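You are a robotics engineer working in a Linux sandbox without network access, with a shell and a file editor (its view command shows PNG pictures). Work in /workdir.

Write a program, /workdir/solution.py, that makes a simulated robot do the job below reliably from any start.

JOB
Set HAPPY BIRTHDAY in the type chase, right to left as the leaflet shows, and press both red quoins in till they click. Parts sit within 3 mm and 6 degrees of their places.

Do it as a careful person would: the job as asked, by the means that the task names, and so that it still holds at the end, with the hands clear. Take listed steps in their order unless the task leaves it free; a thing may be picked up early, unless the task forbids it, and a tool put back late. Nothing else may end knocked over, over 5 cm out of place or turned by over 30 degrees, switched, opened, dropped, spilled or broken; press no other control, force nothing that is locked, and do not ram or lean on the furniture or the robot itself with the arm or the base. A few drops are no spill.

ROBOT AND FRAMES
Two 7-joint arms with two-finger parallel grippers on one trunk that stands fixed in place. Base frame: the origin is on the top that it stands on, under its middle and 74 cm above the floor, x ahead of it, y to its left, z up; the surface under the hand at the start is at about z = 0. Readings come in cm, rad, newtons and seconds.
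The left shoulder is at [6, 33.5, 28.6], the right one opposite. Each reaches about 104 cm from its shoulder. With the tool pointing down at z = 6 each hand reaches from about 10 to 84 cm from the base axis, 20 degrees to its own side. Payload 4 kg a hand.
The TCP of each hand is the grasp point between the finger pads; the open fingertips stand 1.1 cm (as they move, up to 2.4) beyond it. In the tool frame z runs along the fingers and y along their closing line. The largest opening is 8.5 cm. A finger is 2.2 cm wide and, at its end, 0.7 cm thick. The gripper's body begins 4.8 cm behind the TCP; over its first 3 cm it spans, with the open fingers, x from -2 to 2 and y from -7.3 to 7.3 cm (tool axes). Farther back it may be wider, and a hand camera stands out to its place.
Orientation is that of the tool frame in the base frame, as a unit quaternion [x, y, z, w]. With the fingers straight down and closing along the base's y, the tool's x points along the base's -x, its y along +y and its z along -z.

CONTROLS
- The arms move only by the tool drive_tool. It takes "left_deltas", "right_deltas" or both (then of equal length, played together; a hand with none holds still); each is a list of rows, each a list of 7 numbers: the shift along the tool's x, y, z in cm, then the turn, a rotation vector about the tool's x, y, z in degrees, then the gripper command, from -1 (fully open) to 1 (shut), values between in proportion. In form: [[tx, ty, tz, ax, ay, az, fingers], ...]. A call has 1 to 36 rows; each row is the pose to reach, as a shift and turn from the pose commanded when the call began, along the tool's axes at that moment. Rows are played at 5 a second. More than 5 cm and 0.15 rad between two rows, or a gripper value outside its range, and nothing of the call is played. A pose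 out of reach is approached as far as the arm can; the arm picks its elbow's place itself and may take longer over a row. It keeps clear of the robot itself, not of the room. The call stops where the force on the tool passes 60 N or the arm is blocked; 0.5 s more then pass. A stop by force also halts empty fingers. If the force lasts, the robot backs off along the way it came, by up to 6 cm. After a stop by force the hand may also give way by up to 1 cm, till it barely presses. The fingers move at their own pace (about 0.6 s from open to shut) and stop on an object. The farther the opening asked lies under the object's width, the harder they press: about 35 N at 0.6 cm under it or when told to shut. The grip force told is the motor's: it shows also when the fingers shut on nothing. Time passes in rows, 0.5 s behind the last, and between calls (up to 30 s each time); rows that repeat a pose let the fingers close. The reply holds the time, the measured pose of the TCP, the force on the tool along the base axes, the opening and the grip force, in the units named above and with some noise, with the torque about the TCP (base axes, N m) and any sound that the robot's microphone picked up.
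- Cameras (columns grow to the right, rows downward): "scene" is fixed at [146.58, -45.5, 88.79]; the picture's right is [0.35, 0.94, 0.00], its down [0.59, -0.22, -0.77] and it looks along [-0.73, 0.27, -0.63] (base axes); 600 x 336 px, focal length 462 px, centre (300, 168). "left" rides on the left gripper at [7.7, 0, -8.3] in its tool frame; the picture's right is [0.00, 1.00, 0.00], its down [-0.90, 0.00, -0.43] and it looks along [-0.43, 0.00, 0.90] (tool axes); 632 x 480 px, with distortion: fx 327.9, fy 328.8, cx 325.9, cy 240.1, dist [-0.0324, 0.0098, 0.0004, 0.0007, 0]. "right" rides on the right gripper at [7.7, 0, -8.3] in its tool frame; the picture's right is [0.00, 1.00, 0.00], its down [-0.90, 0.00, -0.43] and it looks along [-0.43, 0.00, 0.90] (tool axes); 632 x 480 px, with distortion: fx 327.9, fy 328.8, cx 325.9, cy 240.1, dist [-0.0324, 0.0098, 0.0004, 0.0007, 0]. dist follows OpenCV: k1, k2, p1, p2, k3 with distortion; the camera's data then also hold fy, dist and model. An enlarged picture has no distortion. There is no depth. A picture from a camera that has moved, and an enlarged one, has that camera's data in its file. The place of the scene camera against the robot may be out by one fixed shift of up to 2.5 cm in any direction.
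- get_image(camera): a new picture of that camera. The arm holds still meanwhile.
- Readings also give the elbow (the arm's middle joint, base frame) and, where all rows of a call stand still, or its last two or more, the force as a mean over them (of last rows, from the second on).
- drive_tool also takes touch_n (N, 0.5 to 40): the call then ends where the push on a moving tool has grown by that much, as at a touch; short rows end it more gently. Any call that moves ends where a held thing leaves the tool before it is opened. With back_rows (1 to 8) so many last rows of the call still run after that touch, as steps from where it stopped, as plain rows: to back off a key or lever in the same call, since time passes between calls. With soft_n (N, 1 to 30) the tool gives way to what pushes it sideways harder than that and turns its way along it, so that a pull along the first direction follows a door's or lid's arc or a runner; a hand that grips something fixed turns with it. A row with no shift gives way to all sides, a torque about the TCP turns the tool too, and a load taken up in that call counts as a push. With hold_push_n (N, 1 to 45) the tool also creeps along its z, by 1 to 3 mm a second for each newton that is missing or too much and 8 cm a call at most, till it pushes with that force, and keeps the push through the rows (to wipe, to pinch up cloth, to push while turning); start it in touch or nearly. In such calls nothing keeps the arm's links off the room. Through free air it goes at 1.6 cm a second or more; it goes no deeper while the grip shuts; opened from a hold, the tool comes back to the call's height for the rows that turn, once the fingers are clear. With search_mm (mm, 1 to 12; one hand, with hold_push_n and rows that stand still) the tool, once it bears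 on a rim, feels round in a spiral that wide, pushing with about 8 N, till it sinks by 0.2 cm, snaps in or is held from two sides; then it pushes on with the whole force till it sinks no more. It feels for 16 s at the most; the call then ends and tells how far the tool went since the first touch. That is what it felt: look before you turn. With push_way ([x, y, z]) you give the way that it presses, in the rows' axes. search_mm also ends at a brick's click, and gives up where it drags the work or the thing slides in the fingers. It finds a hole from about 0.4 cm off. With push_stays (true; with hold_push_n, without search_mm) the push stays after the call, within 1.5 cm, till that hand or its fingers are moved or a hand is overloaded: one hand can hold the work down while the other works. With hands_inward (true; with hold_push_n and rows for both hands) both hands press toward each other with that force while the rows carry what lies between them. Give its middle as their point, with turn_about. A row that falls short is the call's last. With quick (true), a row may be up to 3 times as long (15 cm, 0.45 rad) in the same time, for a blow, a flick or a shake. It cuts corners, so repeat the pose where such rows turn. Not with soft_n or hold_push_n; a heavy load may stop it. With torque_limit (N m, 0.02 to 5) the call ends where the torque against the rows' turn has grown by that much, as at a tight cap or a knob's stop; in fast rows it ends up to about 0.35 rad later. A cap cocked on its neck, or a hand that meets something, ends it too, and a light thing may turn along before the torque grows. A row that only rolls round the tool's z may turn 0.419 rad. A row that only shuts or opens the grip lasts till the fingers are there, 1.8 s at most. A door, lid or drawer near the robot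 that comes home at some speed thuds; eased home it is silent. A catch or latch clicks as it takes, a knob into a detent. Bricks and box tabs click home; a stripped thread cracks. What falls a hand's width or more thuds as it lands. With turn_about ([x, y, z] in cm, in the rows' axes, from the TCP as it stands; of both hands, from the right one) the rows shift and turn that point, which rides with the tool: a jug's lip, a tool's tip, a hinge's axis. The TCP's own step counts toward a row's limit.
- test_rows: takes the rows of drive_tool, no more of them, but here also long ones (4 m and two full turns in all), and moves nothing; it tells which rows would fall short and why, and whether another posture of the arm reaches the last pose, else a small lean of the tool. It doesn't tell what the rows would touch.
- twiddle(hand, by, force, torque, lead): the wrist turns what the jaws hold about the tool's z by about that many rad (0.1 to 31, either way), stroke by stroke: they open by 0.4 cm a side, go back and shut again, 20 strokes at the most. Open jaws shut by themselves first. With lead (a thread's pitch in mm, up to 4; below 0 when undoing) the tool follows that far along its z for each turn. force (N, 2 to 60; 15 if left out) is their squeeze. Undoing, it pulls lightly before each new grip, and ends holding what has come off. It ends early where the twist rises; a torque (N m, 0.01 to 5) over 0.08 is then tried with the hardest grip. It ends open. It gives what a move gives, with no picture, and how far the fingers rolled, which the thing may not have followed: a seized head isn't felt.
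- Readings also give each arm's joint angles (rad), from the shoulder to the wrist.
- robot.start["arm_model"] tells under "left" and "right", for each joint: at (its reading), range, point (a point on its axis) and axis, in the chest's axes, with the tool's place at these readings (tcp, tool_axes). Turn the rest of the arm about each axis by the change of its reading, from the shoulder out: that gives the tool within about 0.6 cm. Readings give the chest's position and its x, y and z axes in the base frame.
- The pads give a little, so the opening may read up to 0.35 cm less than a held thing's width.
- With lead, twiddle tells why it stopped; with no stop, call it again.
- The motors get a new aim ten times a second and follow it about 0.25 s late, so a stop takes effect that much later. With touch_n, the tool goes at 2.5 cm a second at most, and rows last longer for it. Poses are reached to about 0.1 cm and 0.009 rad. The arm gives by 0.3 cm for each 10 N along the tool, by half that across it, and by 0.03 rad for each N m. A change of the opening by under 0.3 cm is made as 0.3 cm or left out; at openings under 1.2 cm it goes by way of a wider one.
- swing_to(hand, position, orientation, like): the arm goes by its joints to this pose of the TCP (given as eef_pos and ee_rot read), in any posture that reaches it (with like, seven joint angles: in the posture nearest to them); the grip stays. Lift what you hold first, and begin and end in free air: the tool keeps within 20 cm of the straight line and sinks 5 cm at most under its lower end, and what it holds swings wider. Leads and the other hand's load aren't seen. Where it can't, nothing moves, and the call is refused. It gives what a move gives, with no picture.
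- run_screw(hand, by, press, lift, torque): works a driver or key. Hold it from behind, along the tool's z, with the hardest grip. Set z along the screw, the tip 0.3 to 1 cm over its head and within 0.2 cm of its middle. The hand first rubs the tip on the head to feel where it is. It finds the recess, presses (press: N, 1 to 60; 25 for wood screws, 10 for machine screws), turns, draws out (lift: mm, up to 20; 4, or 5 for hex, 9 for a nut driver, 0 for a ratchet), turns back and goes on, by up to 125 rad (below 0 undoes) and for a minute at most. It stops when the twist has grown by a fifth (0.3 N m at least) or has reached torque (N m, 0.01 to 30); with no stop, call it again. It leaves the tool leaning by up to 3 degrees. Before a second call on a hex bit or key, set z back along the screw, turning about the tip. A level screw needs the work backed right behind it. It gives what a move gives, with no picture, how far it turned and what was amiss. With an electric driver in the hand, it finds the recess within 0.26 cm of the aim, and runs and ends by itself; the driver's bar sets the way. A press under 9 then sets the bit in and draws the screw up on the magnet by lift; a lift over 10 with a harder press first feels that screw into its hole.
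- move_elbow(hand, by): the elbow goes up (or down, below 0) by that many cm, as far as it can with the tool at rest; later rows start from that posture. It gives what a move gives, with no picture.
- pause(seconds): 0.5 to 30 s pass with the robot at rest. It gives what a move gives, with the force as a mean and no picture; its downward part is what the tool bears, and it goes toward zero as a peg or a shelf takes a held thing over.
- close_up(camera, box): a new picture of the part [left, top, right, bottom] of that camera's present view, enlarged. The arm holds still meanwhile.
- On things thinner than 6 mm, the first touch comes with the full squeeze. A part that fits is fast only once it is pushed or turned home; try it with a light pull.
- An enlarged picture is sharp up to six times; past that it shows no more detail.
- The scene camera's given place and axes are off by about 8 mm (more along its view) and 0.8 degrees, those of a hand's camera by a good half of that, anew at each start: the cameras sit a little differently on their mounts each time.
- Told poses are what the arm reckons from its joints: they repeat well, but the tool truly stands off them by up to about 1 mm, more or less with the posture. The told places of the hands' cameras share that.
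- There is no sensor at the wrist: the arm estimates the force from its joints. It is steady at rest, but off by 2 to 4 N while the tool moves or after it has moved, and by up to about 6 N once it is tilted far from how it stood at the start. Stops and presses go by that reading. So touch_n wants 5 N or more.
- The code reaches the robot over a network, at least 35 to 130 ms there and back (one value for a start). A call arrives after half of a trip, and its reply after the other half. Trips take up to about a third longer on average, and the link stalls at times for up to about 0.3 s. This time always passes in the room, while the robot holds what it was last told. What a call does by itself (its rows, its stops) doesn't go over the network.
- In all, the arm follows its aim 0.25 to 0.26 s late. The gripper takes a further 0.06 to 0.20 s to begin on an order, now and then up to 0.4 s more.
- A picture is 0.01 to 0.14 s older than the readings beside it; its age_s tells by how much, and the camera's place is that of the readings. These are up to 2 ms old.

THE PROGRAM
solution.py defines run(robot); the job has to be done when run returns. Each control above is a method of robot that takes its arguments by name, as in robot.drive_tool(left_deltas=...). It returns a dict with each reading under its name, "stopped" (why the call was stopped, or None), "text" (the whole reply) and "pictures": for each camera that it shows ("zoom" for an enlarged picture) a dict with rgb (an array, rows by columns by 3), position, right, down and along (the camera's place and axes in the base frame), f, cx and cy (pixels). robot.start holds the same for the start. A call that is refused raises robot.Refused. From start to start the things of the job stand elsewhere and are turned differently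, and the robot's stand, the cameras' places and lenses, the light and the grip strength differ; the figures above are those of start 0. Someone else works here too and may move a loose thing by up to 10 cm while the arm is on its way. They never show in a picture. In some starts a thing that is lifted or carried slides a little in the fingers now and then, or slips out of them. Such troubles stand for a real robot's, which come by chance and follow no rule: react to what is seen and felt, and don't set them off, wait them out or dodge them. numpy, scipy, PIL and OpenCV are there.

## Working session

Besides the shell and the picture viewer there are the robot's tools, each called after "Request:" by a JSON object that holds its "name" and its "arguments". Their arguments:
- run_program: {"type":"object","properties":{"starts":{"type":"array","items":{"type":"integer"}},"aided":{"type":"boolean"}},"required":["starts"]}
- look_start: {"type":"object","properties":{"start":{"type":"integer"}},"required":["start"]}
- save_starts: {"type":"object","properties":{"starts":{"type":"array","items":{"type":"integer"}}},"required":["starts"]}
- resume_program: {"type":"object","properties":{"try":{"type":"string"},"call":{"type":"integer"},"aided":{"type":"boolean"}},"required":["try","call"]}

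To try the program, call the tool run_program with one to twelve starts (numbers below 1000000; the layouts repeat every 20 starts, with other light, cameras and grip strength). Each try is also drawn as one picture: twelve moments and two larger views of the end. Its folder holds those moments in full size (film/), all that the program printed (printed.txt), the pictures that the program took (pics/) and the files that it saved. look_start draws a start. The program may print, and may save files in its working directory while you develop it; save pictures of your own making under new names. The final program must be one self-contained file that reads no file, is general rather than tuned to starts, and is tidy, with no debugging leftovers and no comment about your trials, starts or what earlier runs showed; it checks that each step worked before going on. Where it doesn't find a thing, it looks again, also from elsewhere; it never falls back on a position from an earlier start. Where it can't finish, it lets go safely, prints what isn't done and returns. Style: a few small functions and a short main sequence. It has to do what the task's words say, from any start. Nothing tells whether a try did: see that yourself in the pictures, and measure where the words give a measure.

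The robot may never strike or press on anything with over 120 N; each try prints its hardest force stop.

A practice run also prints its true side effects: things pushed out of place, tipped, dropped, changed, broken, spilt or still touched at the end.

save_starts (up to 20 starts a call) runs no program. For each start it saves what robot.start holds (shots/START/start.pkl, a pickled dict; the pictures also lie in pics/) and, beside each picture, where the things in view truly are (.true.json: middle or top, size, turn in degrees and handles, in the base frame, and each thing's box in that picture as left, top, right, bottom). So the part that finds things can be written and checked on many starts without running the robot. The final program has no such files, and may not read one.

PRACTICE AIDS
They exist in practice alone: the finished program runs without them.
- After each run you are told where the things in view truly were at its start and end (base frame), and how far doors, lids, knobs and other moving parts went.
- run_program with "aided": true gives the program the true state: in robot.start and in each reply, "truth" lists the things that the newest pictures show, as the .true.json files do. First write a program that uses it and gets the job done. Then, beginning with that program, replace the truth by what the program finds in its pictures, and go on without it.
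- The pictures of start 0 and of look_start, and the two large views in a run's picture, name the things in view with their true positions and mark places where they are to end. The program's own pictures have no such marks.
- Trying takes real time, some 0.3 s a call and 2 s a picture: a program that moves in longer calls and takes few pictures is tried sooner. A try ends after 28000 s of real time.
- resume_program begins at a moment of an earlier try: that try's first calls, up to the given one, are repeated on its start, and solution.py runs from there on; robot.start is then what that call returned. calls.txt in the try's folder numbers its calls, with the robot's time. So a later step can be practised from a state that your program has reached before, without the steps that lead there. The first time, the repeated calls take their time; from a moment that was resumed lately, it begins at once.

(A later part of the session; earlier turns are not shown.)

View /workdir/runs/048_start305/film.png

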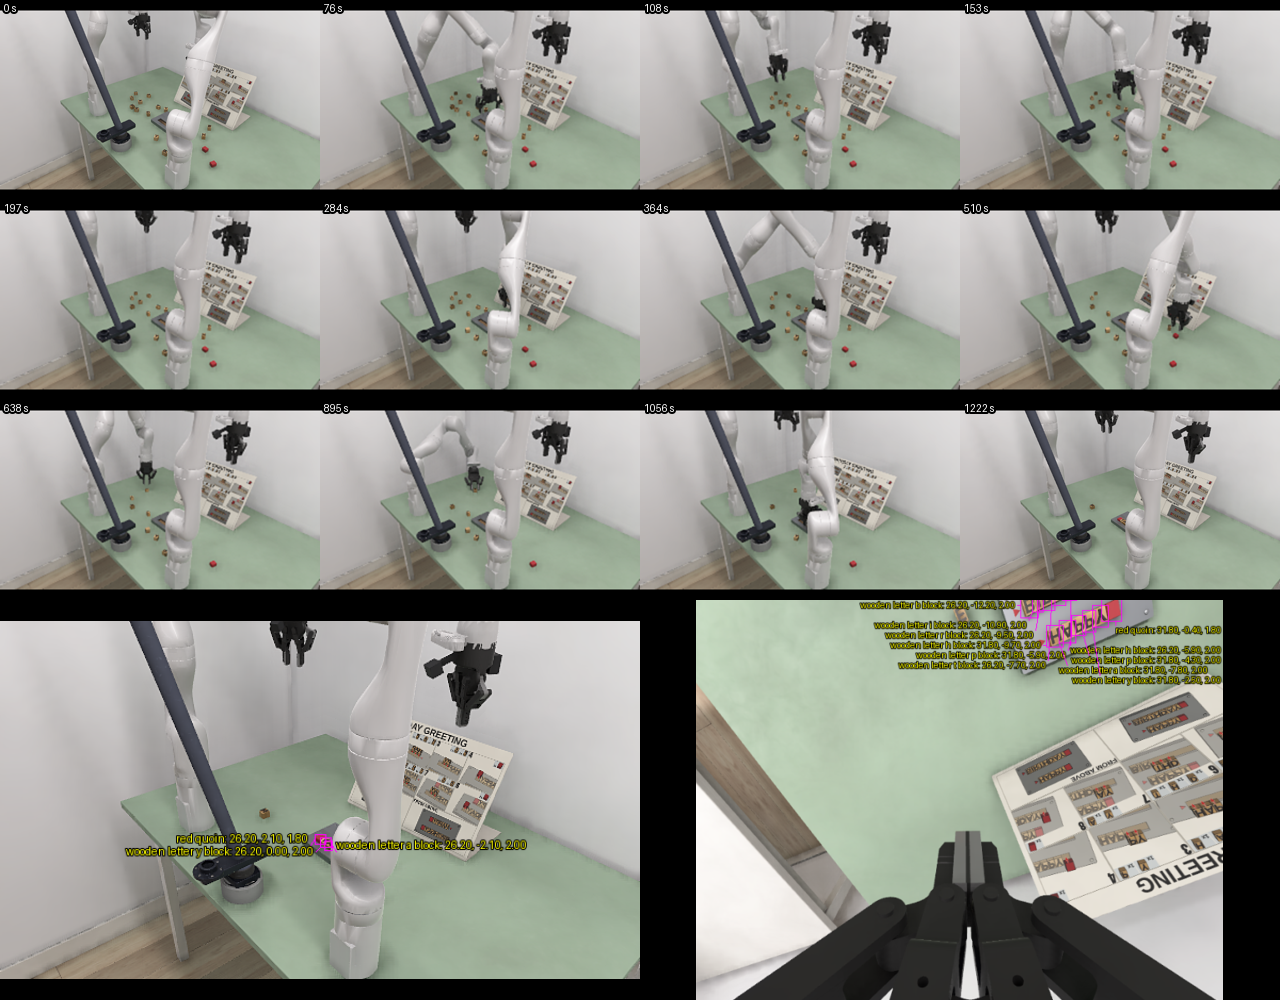

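```bash
cd /workdir && d=runs/048_start305; ls $d/pics | wc -l; ls $d/pics | head -5; awk '$2>600 && $2<1100 {printf "%s:%s:%s ", $1,$2,substr($4,1,2)}' $d/calls.txt | fold -w 200; echo; cat dev/m.py; ls $d/pics/*.png | sed 's/.*\///' | tr '\n' ' '
```

```text
330
000_left.json
000_left.png
000_right.json
000_right.png
000_scene.json
385:603.4:sw 386:603.5:ge 387:604.4:dr 388:607.0:dr 389:607.7:dr 390:610.7:dr 391:611.7:dr 392:612.8:dr 393:612.9:ge 394:616.7:sw 395:618.0:dr 396:618.0:ge 397:618.1:cl 398:618.5:te 399:619.5:dr 400:6
20.4:dr 401:622.0:dr 402:623.1:dr 403:624.4:dr 404:625.5:dr 405:627.0:sw 406:627.7:dr 407:629.9:dr 408:630.8:dr 409:632.0:dr 410:637.9:sw 411:638.9:dr 412:638.9:ge 413:639.0:cl 414:639.4:te 415:640.3:
dr 416:641.3:dr 417:643.0:dr 418:644.1:dr 419:645.4:dr 420:646.6:dr 421:651.2:sw 422:651.2:ge 423:652.2:dr 424:654.8:dr 425:655.5:dr 426:658.8:dr 427:659.7:dr 428:660.9:dr 429:660.9:ge 430:668.1:sw 43
1:676.0:sw 432:677.0:dr 433:677.0:ge 434:677.1:cl 435:677.5:te 436:678.4:dr 437:679.4:dr 438:680.9:dr 439:681.9:dr 440:683.1:dr 441:684.2:dr 442:686.8:sw 443:687.6:dr 444:689.7:dr 445:690.7:dr 446:691
.8:dr 447:698.3:sw 448:701.4:sw 449:702.5:dr 450:702.6:ge 451:702.6:cl 452:703.0:te 453:704.1:dr 454:705.2:dr 455:707.0:dr 456:708.0:dr 457:709.3:dr 458:710.4:dr 459:724.7:sw 460:724.7:ge 461:725.7:dr
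 462:728.3:dr 463:729.1:dr 464:732.3:dr 465:733.2:dr 466:734.4:dr 467:734.4:ge 468:743.4:sw 469:744.9:dr 470:745.0:ge 471:745.0:cl 472:745.5:te 473:746.6:dr 474:747.6:dr 475:749.3:dr 476:750.5:dr 477:
751.8:dr 478:752.9:dr 479:754.6:sw 480:755.3:dr 481:757.8:dr 482:758.8:dr 483:759.9:dr 484:761.7:sw 485:762.7:dr 486:762.7:ge 487:762.8:cl 488:763.2:te 489:764.2:dr 490:765.1:dr 491:766.9:dr 492:767.8
:dr 493:769.1:dr 494:770.2:dr 495:778.0:sw 496:778.1:ge 497:779.1:dr 498:781.6:dr 499:782.3:dr 500:785.7:dr 501:786.6:dr 502:787.8:dr 503:787.8:ge 504:790.2:sw 505:791.5:dr 506:791.5:ge 507:791.7:cl 5
08:792.1:cl 509:795.4:sw 510:795.4:ge 511:795.6:cl 512:796.0:cl 513:797.9:sw 514:797.9:ge 515:798.0:cl 516:798.4:cl 517:805.3:sw 518:806.4:dr 519:807.4:dr 520:808.3:dr 521:809.9:dr 522:811.0:dr 523:81
2.3:dr 524:813.5:dr 525:817.3:sw 526:818.0:dr 527:821.1:dr 528:822.3:dr 529:823.4:dr 530:825.5:sw 531:826.7:dr 532:826.7:ge 533:826.9:cl 534:827.3:cl 535:830.9:sw 536:831.0:ge 537:841.8:sw 538:849.3:s
w 539:850.5:dr 540:850.5:ge 541:858.1:sw 542:863.3:sw 543:863.3:ge 544:866.8:sw 545:866.9:ge 546:870.6:sw 547:871.8:dr 548:873.1:dr 549:874.1:dr 550:875.8:dr 551:877.0:dr 552:878.4:dr 553:879.5:dr 554
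:886.6:sw 555:890.0:sw 556:890.7:dr 557:893.4:dr 558:894.8:dr 559:895.9:dr 560:899.3:sw 561:900.5:dr 562:900.5:ge 563:900.6:cl 564:901.0:cl 565:901.6:cl 566:905.2:sw 567:905.2:ge 568:908.0:sw 569:908.
0:ge 570:908.1:cl 571:911.5:sw 572:919.9:sw 573:919.9:ge 574:922.9:sw 575:922.9:ge 576:929.1:sw 577:936.3:sw 578:936.4:ge 579:939.5:sw 580:939.5:ge 581:949.1:sw 582:955.7:sw 583:957.4:dr 584:958.3:dr 
585:959.4:dr 586:961.2:dr 587:962.1:dr 588:963.4:dr 589:964.5:dr 590:965.9:sw 591:979.8:sw 592:981.0:sw 593:981.8:dr 594:984.5:dr 595:985.5:dr 596:986.6:dr 597:992.1:sw 598:993.4:dr 599:993.5:ge 600:9
93.6:cl 601:1000.8:sw 602:1002.0:dr 603:1002.0:ge 604:1002.1:cl 605:1002.5:te 606:1003.5:dr 607:1004.4:dr 608:1006.2:dr 609:1007.3:dr 610:1008.6:dr 611:1009.7:dr 612:1014.1:sw 613:1014.1:ge 614:1015.1
:dr 615:1017.5:dr 616:1018.3:dr 617:1021.6:dr 618:1022.5:dr 619:1023.7:dr 620:1023.7:ge 621:1027.0:sw 622:1028.0:dr 623:1028.0:ge 624:1028.1:cl 625:1028.5:te 626:1029.5:dr 627:1030.4:dr 628:1032.0:dr 
629:1033.1:dr 630:1034.4:dr 631:1035.5:dr 632:1047.8:sw 633:1047.8:ge 634:1048.8:dr 635:1051.3:dr 636:1052.0:dr 637:1055.9:dr 638:1056.8:dr 639:1058.0:dr 640:1058.0:ge 641:1073.4:sw 642:1080.0:sw 643:
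1081.2:dr 644:1081.2:ge 645:1081.3:cl 646:1081.8:te 647:1082.7:dr 648:1083.7:dr 649:1085.4:dr 650:1086.6:dr 651:1087.8:dr 652:1089.0:dr 653:1098.7:sw 654:1098.7:ge 655:1099.7:dr 
import cv2,numpy as np,sys
# montage: m.py out cols scale files...
out,cols,sc=sys.argv[1],int(sys.argv[2]),float(sys.argv[3]);fs=sys.argv[4:]
ims=[]
for f in fs:
    im=cv2.imread(f); c=np.zeros((480,632,3),np.uint8); k=min(632/im.shape[1],480/im.shape[0]); im=cv2.resize(im,None,fx=k,fy=k); c[:im.shape[0],:im.shape[1]]=im[:480,:632]
    c=cv2.resize(c,None,fx=sc,fy=sc,interpolation=cv2.INTER_AREA if sc<1 else cv2.INTER_CUBIC)
    cv2.putText(c,f.split('/')[-1][:-4],(4,14),0,.5,(0,255,255),1);ims.append(c)
while len(ims)%cols: ims.append(np.zeros_like(ims[0]))
cv2.imwrite('/workdir/view/'+out+'.png',np.vstack([np.hstack(ims[i:i+cols]) for i in range(0,len(ims),cols)]))
000_left.png 000_right.png 000_scene.png 004_right.png 007_left.png 009_right.png 011_left.png 016_right.png 018_right.png 021_right.png 023_right.png 028_left.png 030_left.png 033_left.png 035_left.png 038_left.png 039_zoom.png 040_zoom.png 041_zoom.png 042_zoom.png 043_zoom.png 044_zoom.png 045_zoom.png 049_left.png 050_zoom.png 054_left.png 055_zoom.png 056_zoom.png 060_left.png 061_zoom.png 078_left.png 079_zoom.png 090_left.png 095_left.png 096_zoom.png 097_zoom.png 098_zoom.png 099_zoom.png 102_left.png 104_left.png 118_left.png 120_left.png 122_left.png 134_right.png 135_zoom.png 136_zoom.png 137_zoom.png 138_zoom.png 140_right.png 141_zoom.png 160_right.png 161_zoom.png 178_right.png 179_zoom.png 189_right.png 196_right.png 200_right.png 201_zoom.png 214_right.png 215_zoom.png 217_right.png 218_zoom.png 219_zoom.png 224_left.png 225_zoom.png 241_left.png 242_zoom.png 243_zoom.png 252_left.png 260_left.png 263_left.png 264_zoom.png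 274_left.png 287_left.png 290_left.png 291_zoom.png 307_left.png 308_zoom.png 318_left.png 325_left.png 328_left.png 329_zoom.png 339_left.png 346_left.png 351_right.png 352_zoom.png 368_right.png 369_zoom.png 378_right.png 383_right.png 396_right.png 397_zoom.png 414_left.png 415_zoom.png 425_left.png 432_left.png 435_left.png 436_zoom.png 452_left.png 453_zoom.png 462_left.png 469_left.png 474_right.png 475_zoom.png 491_left.png 492_zoom.png 502_left.png 509_left.png 512_left.png 513_zoom.png 528_left.png 529_zoom.png 539_left.png 546_left.png 549_left.png 550_zoom.png 551_zoom.png 553_left.png 554_zoom.png 555_zoom.png 557_left.png 558_zoom.png 559_zoom.png 576_left.png 577_zoom.png 578_zoom.png 580_left.png 585_right.png 588_left.png 590_left.png 608_left.png 609_zoom.png 610_zoom.png 611_zoom.png 613_left.png 615_left.png 616_zoom.png 619_right.png 621_right.png 624_left.png 626_left.png 646_right.png 647_zoom.png 651_right.png 652_zoom.png 661_right.png 668_right.png 671_right.png 672_zoom.png 681_right.png 689_right.png 693_left.png 694_zoom.png 703_left.png 710_left.png 714_left.png 715_zoom.png 724_left.png 731_left.png 735_right.png 736_zoom.png 751_right.png 752_zoom.png 762_right.png 767_right.png 
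```

```bash
cd /workdir && p=runs/048_start305/pics; python3 dev/m.py a 4 0.5 $p/{549_left,550_zoom,551_zoom,553_left,557_left,558_zoom,576_left,577_zoom,580_left,585_right,588_left,590_left,608_left,609_zoom,613_left,615_left,616_zoom,619_right,646_right,647_zoom}.png
```

```text
(no output)
```

View /workdir/view/a.png

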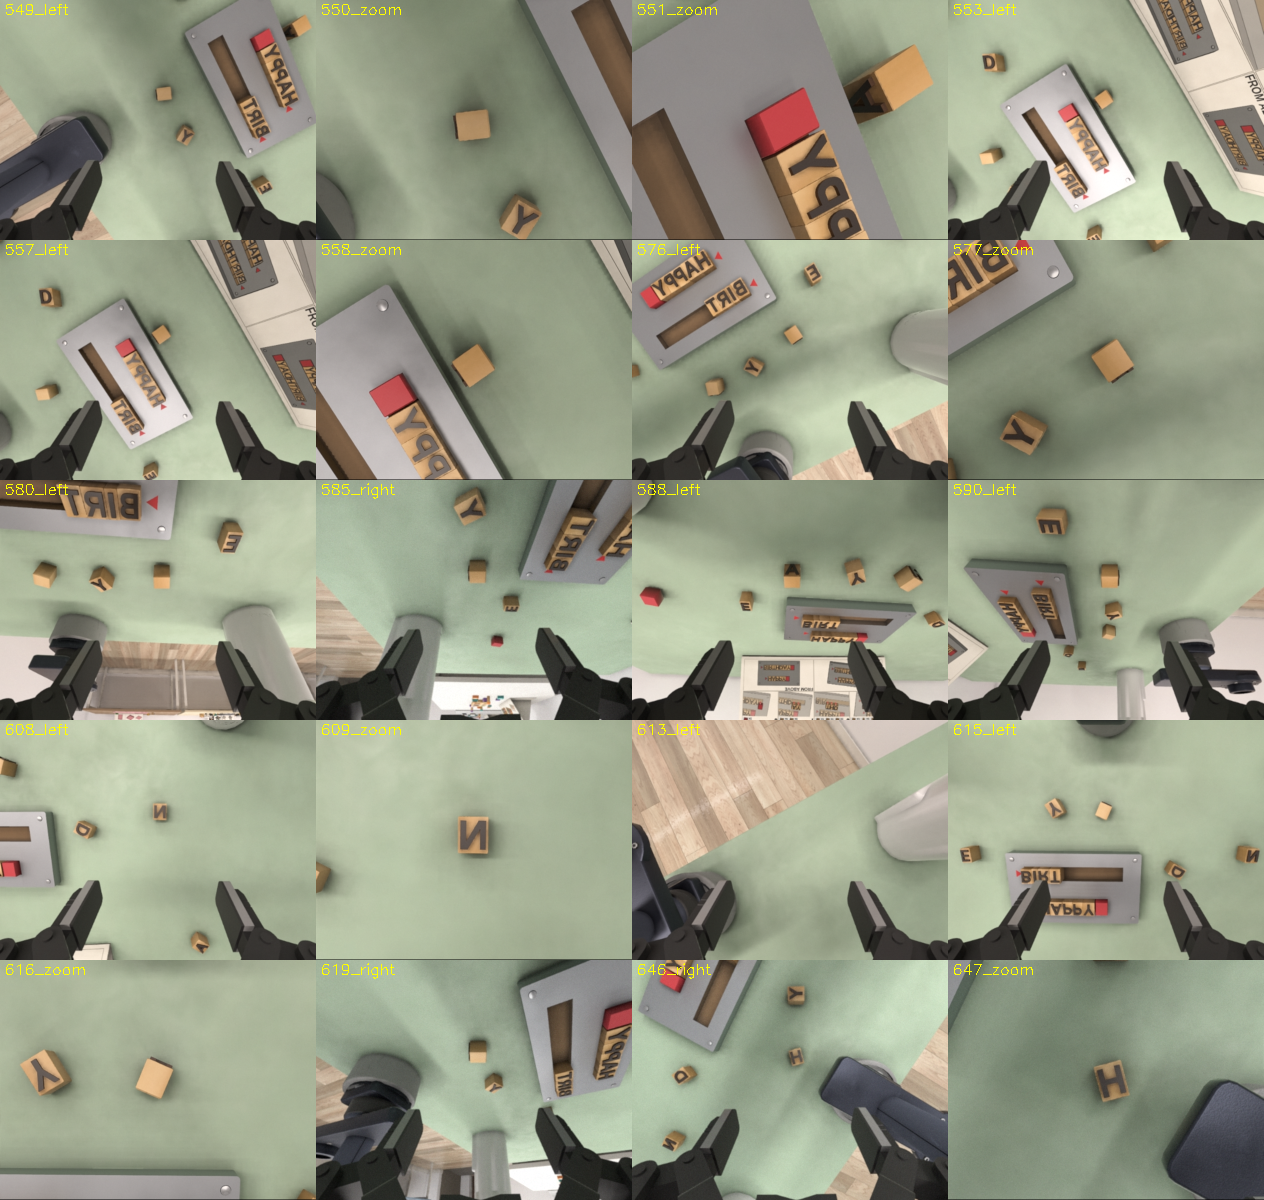

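```bash
cd /workdir && p=runs/048_start305/pics; python3 dev/m.py a 5 0.42 $p/{038_left,049_left,054_left,060_left,078_left,090_left,095_left,102_left,104_left,118_left,120_left,122_left,134_right,140_right,160_right,178_right,189_right,196_right,200_right,214_right,217_right,224_left,241_left,252_left,260_left}.png; awk '$2>60 && $2<380 {printf "%s:%s:%s ", $1,$2,substr($4,1,2)}' runs/048_start305/calls.txt | fold -w 200
```

```text
20:61.2:sw 21:76.0:sw 22:76.0:ge 23:77.5:sw 24:77.6:ge 25:85.8:sw 26:85.8:ge 27:87.2:sw 28:87.3:ge 29:91.9:sw 30:92.0:ge 31:92.1:cl 32:92.5:cl 33:92.9:cl 34:93.4:cl 35:94.0:cl 36:94.4:cl 37:94.8:cl 38
:100.2:sw 39:101.4:dr 40:101.4:ge 41:101.5:cl 42:108.0:sw 43:109.2:dr 44:109.2:ge 45:109.3:cl 46:109.9:cl 47:113.2:sw 48:114.5:dr 49:114.6:ge 50:114.7:cl 51:115.4:te 52:116.4:dr 53:117.3:dr 54:118.9:d
r 55:120.0:dr 56:121.3:dr 57:122.4:dr 58:123.7:sw 59:124.6:dr 60:126.8:dr 61:127.9:dr 62:129.1:dr 63:131.1:sw 64:132.1:dr 65:132.1:ge 66:132.2:cl 67:132.6:te 68:133.5:dr 69:134.5:dr 70:136.2:dr 71:137
.2:dr 72:138.4:dr 73:139.6:dr 74:144.7:sw 75:144.8:ge 76:145.8:dr 77:146.8:dr 78:148.9:sw 79:150.1:dr 80:150.1:ge 81:150.2:cl 82:150.6:cl 83:151.0:cl 84:151.3:cl 85:153.3:sw 86:153.3:ge 87:155.1:sw 88
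:155.1:ge 89:158.0:sw 90:159.2:dr 91:160.1:dr 92:161.1:dr 93:162.8:dr 94:164.5:dr 95:165.8:dr 96:167.6:dr 97:168.5:dr 98:170.8:sw 99:172.0:dr 100:172.0:ge 101:173.7:sw 102:173.8:ge 103:175.5:sw 104:17
5.5:ge 105:180.7:sw 106:182.0:dr 107:182.9:dr 108:186.7:dr 109:187.5:dr 110:189.4:dr 111:190.4:dr 112:196.9:sw 113:199.3:sw 114:199.3:ge 115:199.5:cl 116:199.8:cl 117:200.0:cl 118:200.4:cl 119:202.7:s
w 120:202.8:ge 121:202.9:cl 122:206.8:sw 123:208.0:dr 124:208.9:dr 125:209.9:dr 126:211.6:dr 127:212.8:dr 128:213.5:dr 129:215.3:dr 130:216.2:dr 131:220.0:sw 132:220.8:dr 133:223.5:dr 134:224.4:dr 135
:225.6:dr 136:229.3:sw 137:230.2:dr 138:230.3:ge 139:230.4:cl 140:230.8:te 141:231.7:dr 142:232.7:dr 143:234.4:dr 144:235.6:dr 145:236.8:dr 146:238.0:dr 147:239.6:sw 148:240.4:dr 149:242.5:dr 150:243.
5:dr 151:244.6:dr 152:246.8:sw 153:247.7:dr 154:247.7:ge 155:247.8:cl 156:248.2:te 157:249.2:dr 158:250.1:dr 159:251.9:dr 160:253.0:dr 161:254.5:dr 162:255.6:dr 163:268.6:sw 164:268.6:ge 165:269.6:dr 
166:272.1:dr 167:272.8:dr 168:275.8:dr 169:276.9:dr 170:278.1:dr 171:278.1:ge 172:284.0:sw 173:285.0:dr 174:285.0:ge 175:285.1:cl 176:285.5:te 177:286.5:dr 178:287.6:dr 179:289.3:dr 180:290.3:dr 181:2
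91.5:dr 182:292.7:dr 183:294.9:sw 184:295.7:dr 185:298.2:sw 186:299.5:dr 187:299.6:ge 188:299.7:cl 189:302.6:sw 190:302.7:ge 191:302.8:cl 192:303.4:cl 193:314.7:sw 194:322.9:sw 195:324.0:dr 196:324.0:
ge 197:324.1:cl 198:325.0:te 199:326.0:dr 200:327.1:dr 201:328.6:dr 202:329.8:dr 203:331.0:dr 204:332.2:dr 205:333.7:sw 206:334.4:dr 207:336.6:dr 208:337.8:dr 209:338.9:dr 210:344.1:sw 211:345.2:dr 21
2:345.3:ge 213:345.4:cl 214:345.8:cl 215:346.4:te 216:347.3:dr 217:348.3:dr 218:350.0:dr 219:351.0:dr 220:352.2:dr 221:353.5:dr 222:357.0:sw 223:357.0:ge 224:358.0:dr 225:360.4:dr 226:361.1:dr 227:364
.1:dr 228:365.2:dr 229:366.4:dr 230:366.4:ge 231:371.1:sw 232:372.1:dr 233:372.1:ge 234:372.2:cl 235:373.0:te 236:373.9:dr 237:374.9:dr 238:376.4:dr 239:377.6:dr 240:379.0:dr 
```

View /workdir/view/a.png

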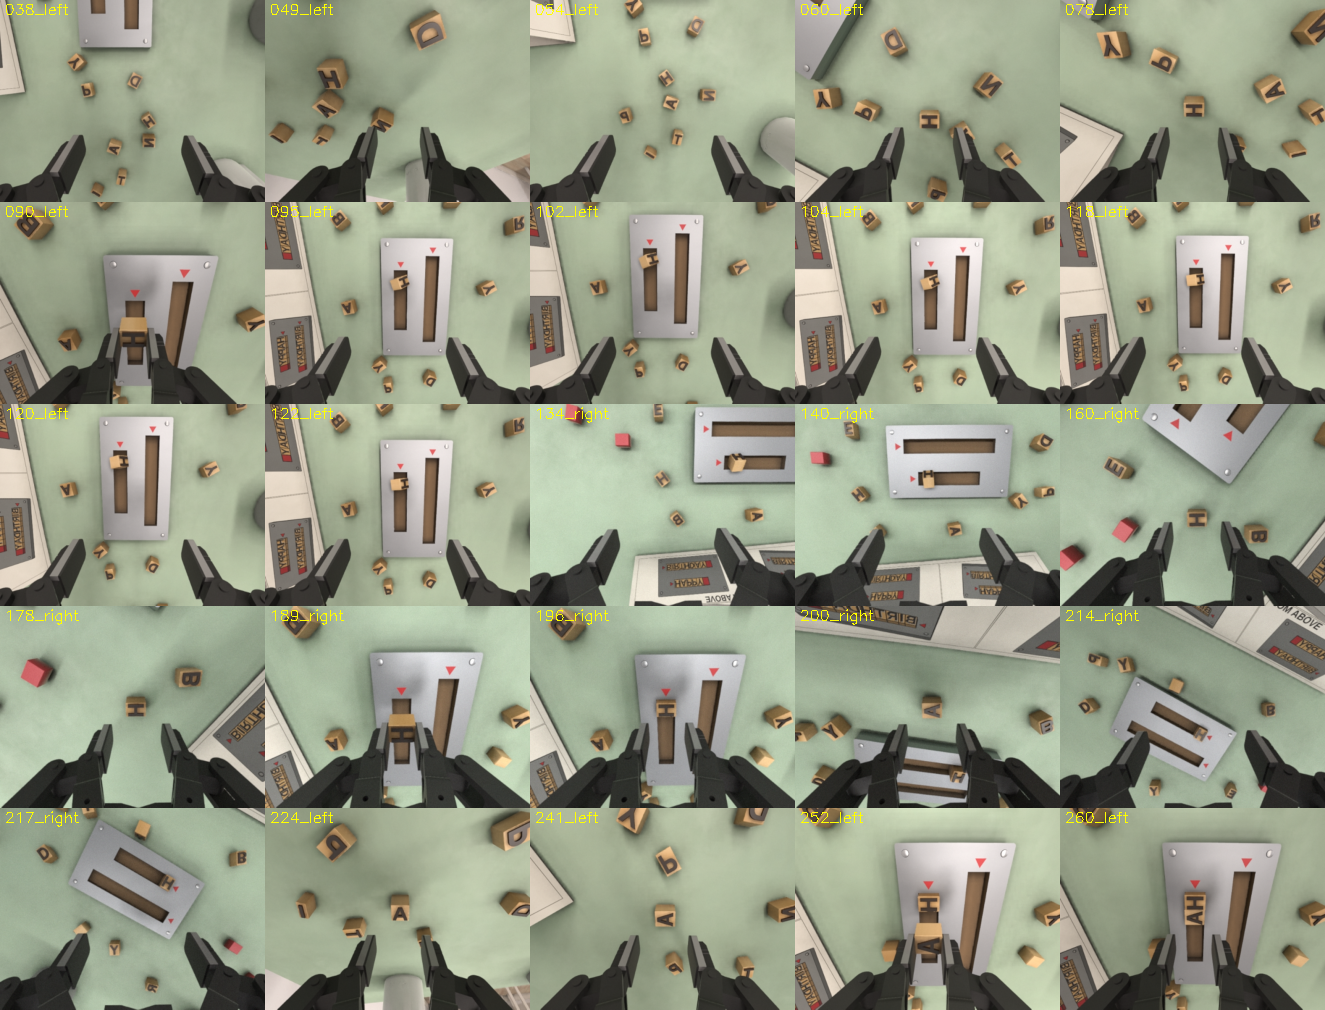

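Request:
{"name": "run_program", "arguments": {"starts": [310,311,312,313,314,315,316,317,318,319]}}

```text
start 310: the program ran to its end; ended at 671 s after 442 calls; force stops 0; side effects: none; picture: runs/049_start310/film.png
truly, at the start (base frame, cm): wooden letter h block middle [29.9, 9.4, 1.2], turned -54.0 degrees; wooden letter a block middle [78.5, -28.2, 1.2], turned 96.0 degrees; wooden letter p block middle [62.9, 3.6, 1.2], turned 49.0 degrees; wooden letter p block middle [22.2, -14.3, 1.2], turned 88.0 degrees; wooden letter y block middle [85.0, -5.9, 1.2], turned 72.0 degrees; wooden letter b block middle [67.5, -11.1, 1.2], turned 112.0 degrees; wooden letter i block middle [41.6, -22.7, 1.2], turned 64.0 degrees; wooden letter r block middle [70.3, -0.8, 1.2], turned -12.0 degrees; wooden letter t block middle [54.0, -21.9, 1.2], turned -137.0 degrees; wooden letter h block middle [56.9, 7.0, 1.2], turned 160.0 degrees; wooden letter d block middle [37.9, 4.0, 1.2], turned -110.0 degrees; wooden letter a block middle [32.5, -3.8, 1.2], turned 29.0 degrees; wooden letter y block middle [21.8, 2.0, 1.2], turned 13.0 degrees; red quoin middle [69.5, 5.6, 1.0], turned 60.0 degrees; red quoin middle [78.3, -7.1, 1.0], turned 130.0 degrees; type leaflet middle [62.7, 21.2, 13.3], turned -3.0 degrees
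truly, at the end (base frame, cm): wooden letter h block middle [59.7, -3.2, 2.0], turned 0.0 degrees; wooden letter a block middle [52.1, -8.8, 2.0], turned 0.0 degrees; wooden letter p block middle [54.3, -3.2, 2.0], turned 0.0 degrees; wooden letter p block middle [55.9, -3.2, 2.0], turned 0.0 degrees; wooden letter y block middle [50.1, -8.8, 2.0], turned 0.0 degrees; wooden letter b block middle [62.2, -8.8, 2.0], turned 0.0 degrees; wooden letter i block middle [60.8, -8.8, 2.0], turned 0.0 degrees; wooden letter r block middle [59.4, -8.8, 2.0], turned 0.0 degrees; wooden letter t block middle [57.7, -8.8, 2.0], turned 0.0 degrees; wooden letter h block middle [55.9, -8.8, 2.0], turned 0.0 degrees; wooden letter d block middle [54.0, -8.8, 2.0], turned 0.0 degrees; wooden letter a block middle [57.8, -3.2, 2.0], turned 0.0 degrees; wooden letter y block middle [52.5, -3.2, 2.0], turned 0.0 degrees; red quoin middle [50.4, -3.2, 1.8], turned 0.0 degrees; red quoin middle [47.9, -8.8, 1.8], turned 0.0 degrees; type leaflet middle [62.7, 21.2, 13.3], turned -3.0 degrees

start 311: the program ran to its end; ended at 898 s after 512 calls; force stops 0; side effects: none; picture: runs/049_start311/film.png
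truly, at the start (base frame, cm): wooden letter h block middle [20.9, -11.5, 1.2], turned 158.0 degrees; wooden letter a block middle [42.2, -29.6, 1.2], turned -171.0 degrees; wooden letter p block middle [22.0, 12.9, 1.2], turned -76.0 degrees; wooden letter p block middle [39.2, 21.8, 1.2], turned -158.0 degrees; wooden letter y block middle [15.8, -24.0, 1.2], turned -87.0 degrees; wooden letter b block middle [31.1, -42.8, 1.2], turned 153.0 degrees; wooden letter i block middle [35.6, 29.0, 1.2], turned -104.0 degrees; wooden letter r block middle [32.0, -21.1, 1.2], turned 74.0 degrees; wooden letter t block middle [28.2, 13.7, 1.2], turned 19.0 degrees; wooden letter h block middle [13.9, -5.2, 1.2], turned 133.0 degrees; wooden letter d block middle [18.9, -1.4, 1.2], turned 130.0 degrees; wooden letter a block middle [12.0, 5.4, 1.2], turned -141.0 degrees; wooden letter y block middle [25.3, 34.6, 1.2], turned 91.0 degrees; red quoin middle [36.5, -24.1, 1.0], turned 128.0 degrees; red quoin middle [17.5, -30.3, 1.0], turned 9.0 degrees; type leaflet middle [56.7, 0.9, 13.3], turned -78.0 degrees
truly, at the end (base frame, cm): wooden letter h block middle [26.2, -5.9, 2.0], turned -90.0 degrees; wooden letter a block middle [26.2, -2.1, 2.0], turned -90.0 degrees; wooden letter p block middle [31.8, -5.9, 2.0], turned -90.0 degrees; wooden letter p block middle [31.8, -4.3, 2.0], turned -90.0 degrees; wooden letter y block middle [31.8, -2.5, 2.0], turned -90.0 degrees; wooden letter b block middle [26.2, -12.2, 2.0], turned -90.0 degrees; wooden letter i block middle [26.2, -10.9, 2.0], turned 90.0 degrees; wooden letter r block middle [26.2, -9.5, 2.0], turned -90.0 degrees; wooden letter t block middle [26.2, -7.7, 2.0], turned -90.0 degrees; wooden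 letter h block middle [31.8, -9.7, 2.0], turned -90.0 degrees; wooden letter d block middle [26.2, -4.1, 2.0], turned -90.0 degrees; wooden letter a block middle [31.8, -7.8, 2.0], turned -90.0 degrees; wooden letter y block middle [26.2, -0.1, 2.0], turned -90.0 degrees; red quoin middle [26.2, 2.1, 1.8], turned 90.0 degrees; red quoin middle [31.8, -0.4, 1.8], turned 90.0 degrees

start 312: the program ran to its end; ended at 671 s after 464 calls; force stops 0; side effects: none; picture: runs/049_start312/film.png
truly, at the start (base frame, cm): wooden letter h block middle [54.7, 4.3, 1.2], turned 23.0 degrees; wooden letter a block middle [47.0, 1.6, 1.2], turned -6.0 degrees; wooden letter p block middle [22.6, -4.6, 1.2], turned 14.0 degrees; wooden letter p block middle [24.2, 6.5, 1.2], turned 3.0 degrees; wooden letter y block middle [77.6, 4.0, 1.2], turned -121.0 degrees; wooden letter b block middle [62.7, -30.2, 1.2], turned 67.0 degrees; wooden letter i block middle [39.3, -3.3, 1.2], turned -7.0 degrees; wooden letter r block middle [87.0, 11.2, 1.2], turned -139.0 degrees; wooden letter t block middle [33.9, -20.4, 1.2], turned -35.0 degrees; wooden letter h block middle [41.8, -12.3, 1.2], turned -147.0 degrees; wooden letter d block middle [44.6, -25.6, 1.2], turned 21.0 degrees; wooden letter a block middle [35.5, -10.1, 1.2], turned 58.0 degrees; wooden letter y block middle [30.7, -5.9, 1.2], turned 124.0 degrees; red quoin middle [59.2, -15.0, 1.0], turned 40.0 degrees; red quoin middle [83.8, -13.2, 1.0], turned 123.0 degrees; type leaflet middle [58.9, 21.9, 13.3], turned -3.0 degrees
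truly, at the end (base frame, cm): wooden letter h block middle [55.9, -8.8, 2.0], turned 0.0 degrees; wooden letter a block middle [52.1, -8.8, 2.0], turned 0.0 degrees; wooden letter p block middle [54.3, -3.2, 2.0], turned 0.0 degrees; wooden letter p block middle [55.9, -3.2, 2.0], turned 0.0 degrees; wooden letter y block middle [50.1, -8.8, 2.0], turned 0.0 degrees; wooden letter b block middle [62.2, -8.8, 2.0], turned 0.0 degrees; wooden letter i block middle [60.8, -8.8, 2.0], turned 0.0 degrees; wooden letter r block middle [59.4, -8.8, 2.0], turned 0.0 degrees; wooden letter t block middle [57.7, -8.8, 2.0], turned 0.0 degrees; wooden letter h block middle [59.7, -3.2, 2.0], turned 0.0 degrees; wooden letter d block middle [54.0, -8.8, 2.0], turned 0.0 degrees; wooden letter a block middle [57.8, -3.2, 2.0], turned 0.0 degrees; wooden letter y block middle [52.5, -3.2, 2.0], turned 0.0 degrees; red quoin middle [50.4, -3.2, 1.8], turned -180.0 degrees; red quoin middle [47.9, -8.8, 1.8], turned 180.0 degrees; type leaflet middle [58.9, 21.9, 13.3], turned -3.0 degrees

start 313: the program ran to its end; ended at 797 s after 505 calls; force stops 0; side effects: none; picture: runs/049_start313/film.png
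truly, at the start (base frame, cm): wooden letter h block middle [33.1, 24.2, 1.2], turned 83.0 degrees; wooden letter a block middle [28.4, -22.5, 1.2], turned -18.0 degrees; wooden letter p block middle [8.9, 14.9, 1.2], turned -78.0 degrees; wooden letter p block middle [12.9, -4.7, 1.2], turned -34.0 degrees; wooden letter y block middle [44.2, -4.8, 1.2], turned 95.0 degrees; wooden letter b block middle [30.4, -36.0, 1.2], turned 174.0 degrees; wooden letter i block middle [39.2, 17.5, 1.2], turned 137.0 degrees; wooden letter r block middle [39.9, -25.0, 1.2], turned -11.0 degrees; wooden letter t block middle [27.2, 34.0, 1.2], turned 30.0 degrees; wooden letter h block middle [29.3, 9.9, 1.2], turned 100.0 degrees; wooden letter d block middle [18.2, -17.2, 1.2], turned -41.0 degrees; wooden letter a block middle [10.7, 2.7, 1.2], turned -168.0 degrees; wooden letter y block middle [36.7, 7.2, 1.2], turned -53.0 degrees; red quoin middle [40.3, -19.1, 1.0], turned -169.0 degrees; red quoin middle [18.8, -23.6, 1.0], turned -80.0 degrees; type leaflet middle [60.6, -1.5, 13.3], turned -98.0 degrees
truly, at the end (base frame, cm): wooden letter h block middle [26.2, -5.9, 2.0], turned -90.0 degrees; wooden letter a block middle [26.2, -2.1, 2.0], turned -90.0 degrees; wooden letter p block middle [31.8, -4.3, 2.0], turned -90.0 degrees; wooden letter p block middle [31.8, -5.9, 2.0], turned -90.0 degrees; wooden letter y block middle [31.8, -2.5, 2.0], turned -90.0 degrees; wooden letter b block middle [26.2, -12.2, 2.0], turned -90.0 degrees; wooden letter i block middle [26.2, -10.9, 2.0], turned -90.0 degrees; wooden letter r block middle [26.2, -9.5, 2.0], turned -90.0 degrees; wooden letter t block middle [26.2, -7.7, 2.0], turned -90.0 degrees; wooden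 letter h block middle [31.8, -9.7, 2.0], turned -90.0 degrees; wooden letter d block middle [26.2, -4.1, 2.0], turned -90.0 degrees; wooden letter a block middle [31.8, -7.8, 2.0], turned -90.0 degrees; wooden letter y block middle [26.2, -0.1, 2.0], turned -90.0 degrees; red quoin middle [31.8, -0.4, 1.8], turned 90.0 degrees; red quoin middle [26.2, 2.1, 1.8], turned -90.0 degrees

start 314: the program ran to its end; ended at 633 s after 424 calls; force stops 0; side effects: none; picture: runs/049_start314/film.png
truly, at the start (base frame, cm): wooden letter h block middle [42.3, 3.2, 1.2], turned 56.0 degrees; wooden letter a block middle [71.7, -19.2, 1.2], turned 34.0 degrees; wooden letter p block middle [66.1, 7.0, 1.2], turned -109.0 degrees; wooden letter p block middle [54.4, 7.5, 1.2], turned -119.0 degrees; wooden letter y block middle [38.0, -14.4, 1.2], turned 139.0 degrees; wooden letter b block middle [78.1, -11.9, 1.2], turned 129.0 degrees; wooden letter i block middle [25.1, -6.3, 1.2], turned -134.0 degrees; wooden letter r block middle [86.2, -8.2, 1.2], turned -37.0 degrees; wooden letter t block middle [50.4, -24.5, 1.2], turned 133.0 degrees; wooden letter h block middle [62.4, -17.3, 1.2], turned 7.0 degrees; wooden letter d block middle [69.8, -0.2, 1.2], turned -10.0 degrees; wooden letter a block middle [37.5, -3.7, 1.2], turned 38.0 degrees; wooden letter y block middle [30.9, 5.0, 1.2], turned 125.0 degrees; red quoin middle [60.6, 6.6, 1.0], turned -53.0 degrees; red quoin middle [61.6, -22.1, 1.0], turned -77.0 degrees; type leaflet middle [60.4, 22.3, 13.3], turned 0.0 degrees
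truly, at the end (base frame, cm): wooden letter h block middle [59.7, -3.2, 2.0], turned 0.0 degrees; wooden letter a block middle [52.1, -8.8, 2.0], turned 0.0 degrees; wooden letter p block middle [54.3, -3.2, 2.0], turned 0.0 degrees; wooden letter p block middle [55.9, -3.2, 2.0], turned 0.0 degrees; wooden letter y block middle [52.4, -3.2, 2.0], turned 0.0 degrees; wooden letter b block middle [62.2, -8.8, 2.0], turned 0.0 degrees; wooden letter i block middle [60.8, -8.8, 2.0], turned 180.0 degrees; wooden letter r block middle [59.4, -8.8, 2.0], turned 0.0 degrees; wooden letter t block middle [57.7, -8.8, 2.0], turned 0.0 degrees; wooden letter h block middle [55.9, -8.8, 2.0], turned 0.0 degrees; wooden letter d block middle [54.0, -8.8, 2.0], turned 0.0 degrees; wooden letter a block middle [57.8, -3.2, 2.0], turned 0.0 degrees; wooden letter y block middle [50.1, -8.8, 2.0], turned 0.0 degrees; red quoin middle [50.4, -3.2, 1.8], turned 0.0 degrees; red quoin middle [47.9, -8.8, 1.8], turned 0.0 degrees; type leaflet middle [60.4, 22.3, 13.3], turned 0.0 degrees

start 315: the program ran to its end; ended at 808 s after 550 calls; force stops 0; side effects: none; picture: runs/049_start315/film.png
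truly, at the start (base frame, cm): wooden letter h block middle [46.9, -23.0, 1.2], turned -98.0 degrees; wooden letter a block middle [85.6, -12.3, 1.2], turned 158.0 degrees; wooden letter p block middle [34.2, -0.3, 1.2], turned 39.0 degrees; wooden letter p block middle [50.2, 7.0, 1.2], turned -142.0 degrees; wooden letter y block middle [75.5, 14.2, 1.2], turned 50.0 degrees; wooden letter b block middle [49.5, -13.8, 1.2], turned -36.0 degrees; wooden letter i block middle [54.6, -19.9, 1.2], turned 174.0 degrees; wooden letter r block middle [67.9, 7.3, 1.2], turned 66.0 degrees; wooden letter t block middle [31.5, -18.8, 1.2], turned -148.0 degrees; wooden letter h block middle [73.8, -4.1, 1.2], turned 73.0 degrees; wooden letter d block middle [55.6, 3.3, 1.2], turned 38.0 degrees; wooden letter a block middle [21.6, 12.8, 1.2], turned -9.0 degrees; wooden letter y block middle [27.3, -0.8, 1.2], turned 178.0 degrees; red quoin middle [73.1, 1.2, 1.0], turned -26.0 degrees; red quoin middle [81.9, -19.8, 1.0], turned -31.0 degrees; type leaflet middle [51.3, 23.3, 13.3], turned 0.0 degrees
truly, at the end (base frame, cm): wooden letter h block middle [59.7, -3.2, 2.0], turned 0.0 degrees; wooden letter a block middle [57.8, -3.2, 2.0], turned 0.0 degrees; wooden letter p block middle [55.9, -3.2, 2.0], turned 0.0 degrees; wooden letter p block middle [54.3, -3.2, 2.0], turned 0.0 degrees; wooden letter y block middle [50.1, -8.8, 2.0], turned 0.0 degrees; wooden letter b block middle [62.2, -8.8, 2.0], turned 0.0 degrees; wooden letter i block middle [60.8, -8.8, 2.0], turned 180.0 degrees; wooden letter r block middle [59.5, -8.8, 2.0], turned 0.0 degrees; wooden letter t block middle [57.7, -8.8, 2.0], turned 0.0 degrees; wooden letter h block middle [55.9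, -8.8, 2.0], turned 0.0 degrees; wooden letter d block middle [54.1, -8.8, 2.0], turned 0.0 degrees; wooden letter a block middle [52.1, -8.8, 2.0], turned 0.0 degrees; wooden letter y block middle [52.5, -3.2, 1.9], turned 0.0 degrees; red quoin middle [47.9, -8.8, 1.8], turned -180.0 degrees; red quoin middle [50.4, -3.2, 1.8], turned 0.0 degrees; type leaflet middle [51.3, 23.9, 13.3], turned 0.0 degrees

start 316: the program ran to its end; ended at 922 s after 618 calls; force stops 0; side effects: none; picture: runs/049_start316/film.png
truly, at the start (base frame, cm): wooden letter h block middle [39.5, -11.7, 1.2], turned 173.0 degrees; wooden letter a block middle [28.5, -21.2, 1.2], turned 36.0 degrees; wooden letter p block middle [12.0, 24.6, 1.2], turned 119.0 degrees; wooden letter p block middle [17.5, -7.7, 1.2], turned -42.0 degrees; wooden letter y block middle [49.3, -23.5, 1.2], turned -175.0 degrees; wooden letter b block middle [13.5, -26.7, 1.2], turned 37.0 degrees; wooden letter i block middle [28.3, 31.5, 1.2], turned 117.0 degrees; wooden letter r block middle [27.5, -31.7, 1.2], turned -56.0 degrees; wooden letter t block middle [29.6, 25.1, 1.2], turned -168.0 degrees; wooden letter h block middle [14.6, -31.2, 1.2], turned -57.0 degrees; wooden letter d block middle [19.2, 13.2, 1.2], turned -16.0 degrees; wooden letter a block middle [20.6, 20.1, 1.2], turned -116.0 degrees; wooden letter y block middle [32.5, 13.8, 1.2], turned 142.0 degrees; red quoin middle [27.7, -13.3, 1.0], turned 61.0 degrees; red quoin middle [9.5, -22.1, 1.0], turned 57.0 degrees; type leaflet middle [57.4, 4.1, 13.3], turned -83.0 degrees
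truly, at the end (base frame, cm): wooden letter h block middle [31.8, -4.7, 2.0], turned -90.0 degrees; wooden letter a block middle [26.2, 2.9, 2.0], turned -90.0 degrees; wooden letter p block middle [31.8, 0.7, 2.0], turned -90.0 degrees; wooden letter p block middle [31.8, -0.9, 2.0], turned -90.0 degrees; wooden letter y block middle [26.2, 4.9, 2.0], turned -90.0 degrees; wooden letter b block middle [26.2, -7.2, 2.0], turned -90.0 degrees; wooden letter i block middle [26.2, -5.9, 2.0], turned -90.0 degrees; wooden letter r block middle [26.2, -4.5, 2.0], turned -90.0 degrees; wooden letter t block middle [26.2, -2.7, 2.0], turned -90.0 degrees; wooden letter h block middle [26.2, -0.9, 2.0], turned -90.0 degrees; wooden letter d block middle [26.2, 0.9, 2.0], turned -90.0 degrees; wooden letter a block middle [31.8, -2.8, 2.0], turned -90.0 degrees; wooden letter y block middle [31.8, 2.5, 2.0], turned -90.0 degrees; red quoin middle [31.8, 4.6, 1.8], turned 90.0 degrees; red quoin middle [26.2, 7.1, 1.8], turned 90.0 degrees

start 317: the program ran to its end; ended at 763 s after 530 calls; force stops 0; side effects: none; picture: runs/049_start317/film.png
truly, at the start (base frame, cm): wooden letter h block middle [47.9, -15.8, 1.2], turned 103.0 degrees; wooden letter a block middle [52.2, 3.5, 1.2], turned -44.0 degrees; wooden letter p block middle [40.9, -3.8, 1.2], turned 101.0 degrees; wooden letter p block middle [57.3, 9.0, 1.2], turned 39.0 degrees; wooden letter y block middle [76.6, -7.3, 1.2], turned 6.0 degrees; wooden letter b block middle [62.5, 5.9, 1.2], turned 103.0 degrees; wooden letter i block middle [48.9, 7.8, 1.2], turned -62.0 degrees; wooden letter r block middle [86.9, -11.2, 1.2], turned 47.0 degrees; wooden letter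 t block middle [43.6, 2.5, 1.2], turned -35.0 degrees; wooden letter h block middle [72.5, 6.9, 1.2], turned -54.0 degrees; wooden letter d block middle [34.6, -11.7, 1.2], turned 169.0 degrees; wooden letter a block middle [31.4, -22.6, 1.2], turned -119.0 degrees; wooden letter y block middle [22.4, -15.8, 1.2], turned 168.0 degrees; red quoin middle [77.2, -15.4, 1.0], turned 151.0 degrees; red quoin middle [74.9, -22.3, 1.0], turned -4.0 degrees; type leaflet middle [48.5, 23.3, 13.3], turned 4.0 degrees
truly, at the end (base frame, cm): wooden letter h block middle [59.7, -3.2, 2.0], turned 0.0 degrees; wooden letter a block middle [57.8, -3.2, 2.0], turned 0.0 degrees; wooden letter p block middle [55.9, -3.2, 2.0], turned 0.0 degrees; wooden letter p block middle [54.3, -3.2, 2.0], turned 0.0 degrees; wooden letter y block middle [50.0, -8.8, 2.0], turned 0.0 degrees; wooden letter b block middle [62.2, -8.8, 2.0], turned 0.0 degrees; wooden letter i block middle [60.8, -8.8, 2.0], turned 180.0 degrees; wooden letter r block middle [59.4, -8.8, 2.0], turned 0.0 degrees; wooden letter t block middle [57.7, -8.8, 2.0], turned 0.0 degrees; wooden letter h block middle [55.9, -8.8, 2.0], turned 0.0 degrees; wooden letter d block middle [54.0, -8.8, 2.0], turned 0.0 degrees; wooden letter a block middle [52.0, -8.8, 2.0], turned 0.0 degrees; wooden letter y block middle [52.4, -3.2, 2.0], turned 0.0 degrees; red quoin middle [50.4, -3.2, 1.8], turned -180.0 degrees; red quoin middle [47.9, -8.8, 1.8], turned 180.0 degrees; type leaflet middle [48.5, 23.3, 13.3], turned 4.0 degrees

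start 318: the program ran to its end; ended at 676 s after 453 calls; force stops 0; side effects: none; picture: runs/049_start318/film.png
truly, at the start (base frame, cm): wooden letter h block middle [55.1, 2.5, 1.2], turned -97.0 degrees; wooden letter a block middle [47.4, -24.1, 1.2], turned -41.0 degrees; wooden letter p block middle [46.7, -17.7, 1.2], turned -124.0 degrees; wooden letter p block middle [23.2, 9.3, 1.2], turned 71.0 degrees; wooden letter y block middle [87.2, 3.1, 1.2], turned 54.0 degrees; wooden letter b block middle [82.6, -1.9, 1.2], turned 69.0 degrees; wooden letter i block middle [22.0, -11.0, 1.2], turned 179.0 degrees; wooden letter r block middle [69.6, -26.2, 1.2], turned 79.0 degrees; wooden letter t block middle [38.1, 7.3, 1.2], turned -173.0 degrees; wooden letter h block middle [68.4, -13.9, 1.2], turned 42.0 degrees; wooden letter d block middle [15.3, 12.8, 1.2], turned 131.0 degrees; wooden letter a block middle [29.0, -2.0, 1.2], turned 10.0 degrees; wooden letter y block middle [38.9, -7.5, 1.2], turned -87.0 degrees; red quoin middle [75.6, -3.5, 1.0], turned -107.0 degrees; red quoin middle [77.3, -9.4, 1.0], turned 67.0 degrees; type leaflet middle [55.6, 20.8, 13.3], turned 0.0 degrees
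truly, at the end (base frame, cm): wooden letter h block middle [59.7, -3.2, 2.0], turned 0.0 degrees; wooden letter a block middle [52.1, -8.8, 2.0], turned 0.0 degrees; wooden letter p block middle [55.9, -3.2, 2.0], turned 0.0 degrees; wooden letter p block middle [54.3, -3.2, 2.0], turned 0.0 degrees; wooden letter y block middle [50.1, -8.8, 2.0], turned 0.0 degrees; wooden letter b block middle [62.2, -8.8, 2.0], turned 0.0 degrees; wooden letter i block middle [60.8, -8.8, 2.0], turned 0.0 degrees; wooden letter r block middle [59.5, -8.8, 2.0], turned 0.0 degrees; wooden letter t block middle [57.7, -8.8, 2.0], turned 0.0 degrees; wooden letter h block middle [55.9, -8.8, 2.0], turned 0.0 degrees; wooden letter d block middle [54.1, -8.8, 2.0], turned 0.0 degrees; wooden letter a block middle [57.8, -3.2, 2.0], turned 0.0 degrees; wooden letter y block middle [52.4, -3.2, 2.0], turned 0.0 degrees; red quoin middle [47.9, -8.8, 1.8], turned 0.0 degrees; red quoin middle [50.4, -3.2, 1.8], turned 180.0 degrees; type leaflet middle [55.6, 20.8, 13.3], turned 0.0 degrees

start 319: the program ran to its end; ended at 639 s after 449 calls; force stops 0; side effects: none; picture: runs/049_start319/film.png
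truly, at the start (base frame, cm): wooden letter h block middle [56.3, -3.1, 1.2], turned 24.0 degrees; wooden letter a block middle [43.2, -3.2, 1.2], turned 160.0 degrees; wooden letter p block middle [79.4, 4.3, 1.2], turned -88.0 degrees; wooden letter p block middle [66.6, -10.3, 1.2], turned -57.0 degrees; wooden letter y block middle [49.6, 21.6, 1.2], turned 97.0 degrees; wooden letter b block middle [40.3, 7.2, 1.2], turned 64.0 degrees; wooden letter i block middle [61.5, -3.6, 1.2], turned -169.0 degrees; wooden letter r block middle [33.0, -6.5, 1.2], turned -125.0 degrees; wooden letter t block middle [73.5, 4.4, 1.2], turned 52.0 degrees; wooden letter h block middle [27.7, -2.4, 1.2], turned 135.0 degrees; wooden letter d block middle [73.5, 18.0, 1.2], turned -68.0 degrees; wooden letter a block middle [66.0, 26.5, 1.2], turned 39.0 degrees; wooden letter y block middle [78.3, -7.7, 1.2], turned 88.0 degrees; red quoin middle [38.9, 2.0, 1.0], turned -154.0 degrees; red quoin middle [42.0, 16.0, 1.0], turned 34.0 degrees; wooden letter e block middle [37.7, 11.9, 1.2], turned -178.0 degrees
truly, at the end (base frame, cm): wooden letter h block middle [50.3, 3.2, 2.0], turned -180.0 degrees; wooden letter a block middle [52.2, 3.2, 2.0], turned -180.0 degrees; wooden letter p block middle [55.7, 3.2, 2.0], turned -180.0 degrees; wooden letter p block middle [54.1, 3.2, 2.0], turned -180.0 degrees; wooden letter y block middle [57.6, 3.2, 2.0], turned -180.0 degrees; wooden letter b block middle [47.8, 8.9, 2.0], turned -180.0 degrees; wooden letter i block middle [49.1, 8.8, 2.0], turned 0.0 degrees; wooden letter r block middle [50.5, 8.8, 2.0], turned -180.0 degrees; wooden letter t block middle [52.3, 8.8, 2.0], turned -180.0 degrees; wooden letter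 h block middle [54.1, 8.8, 2.0], turned -180.0 degrees; wooden letter d block middle [56.0, 8.8, 2.0], turned -180.0 degrees; wooden letter a block middle [58.0, 8.8, 2.0], turned 180.0 degrees; wooden letter y block middle [60.0, 8.9, 2.0], turned 179.0 degrees; red quoin middle [62.1, 8.8, 1.8], turned -180.0 degrees; red quoin middle [59.6, 3.2, 1.8], turned 0.0 degrees; type leaflet middle [58.8, -24.7, 13.3], turned 180.0 degrees
```

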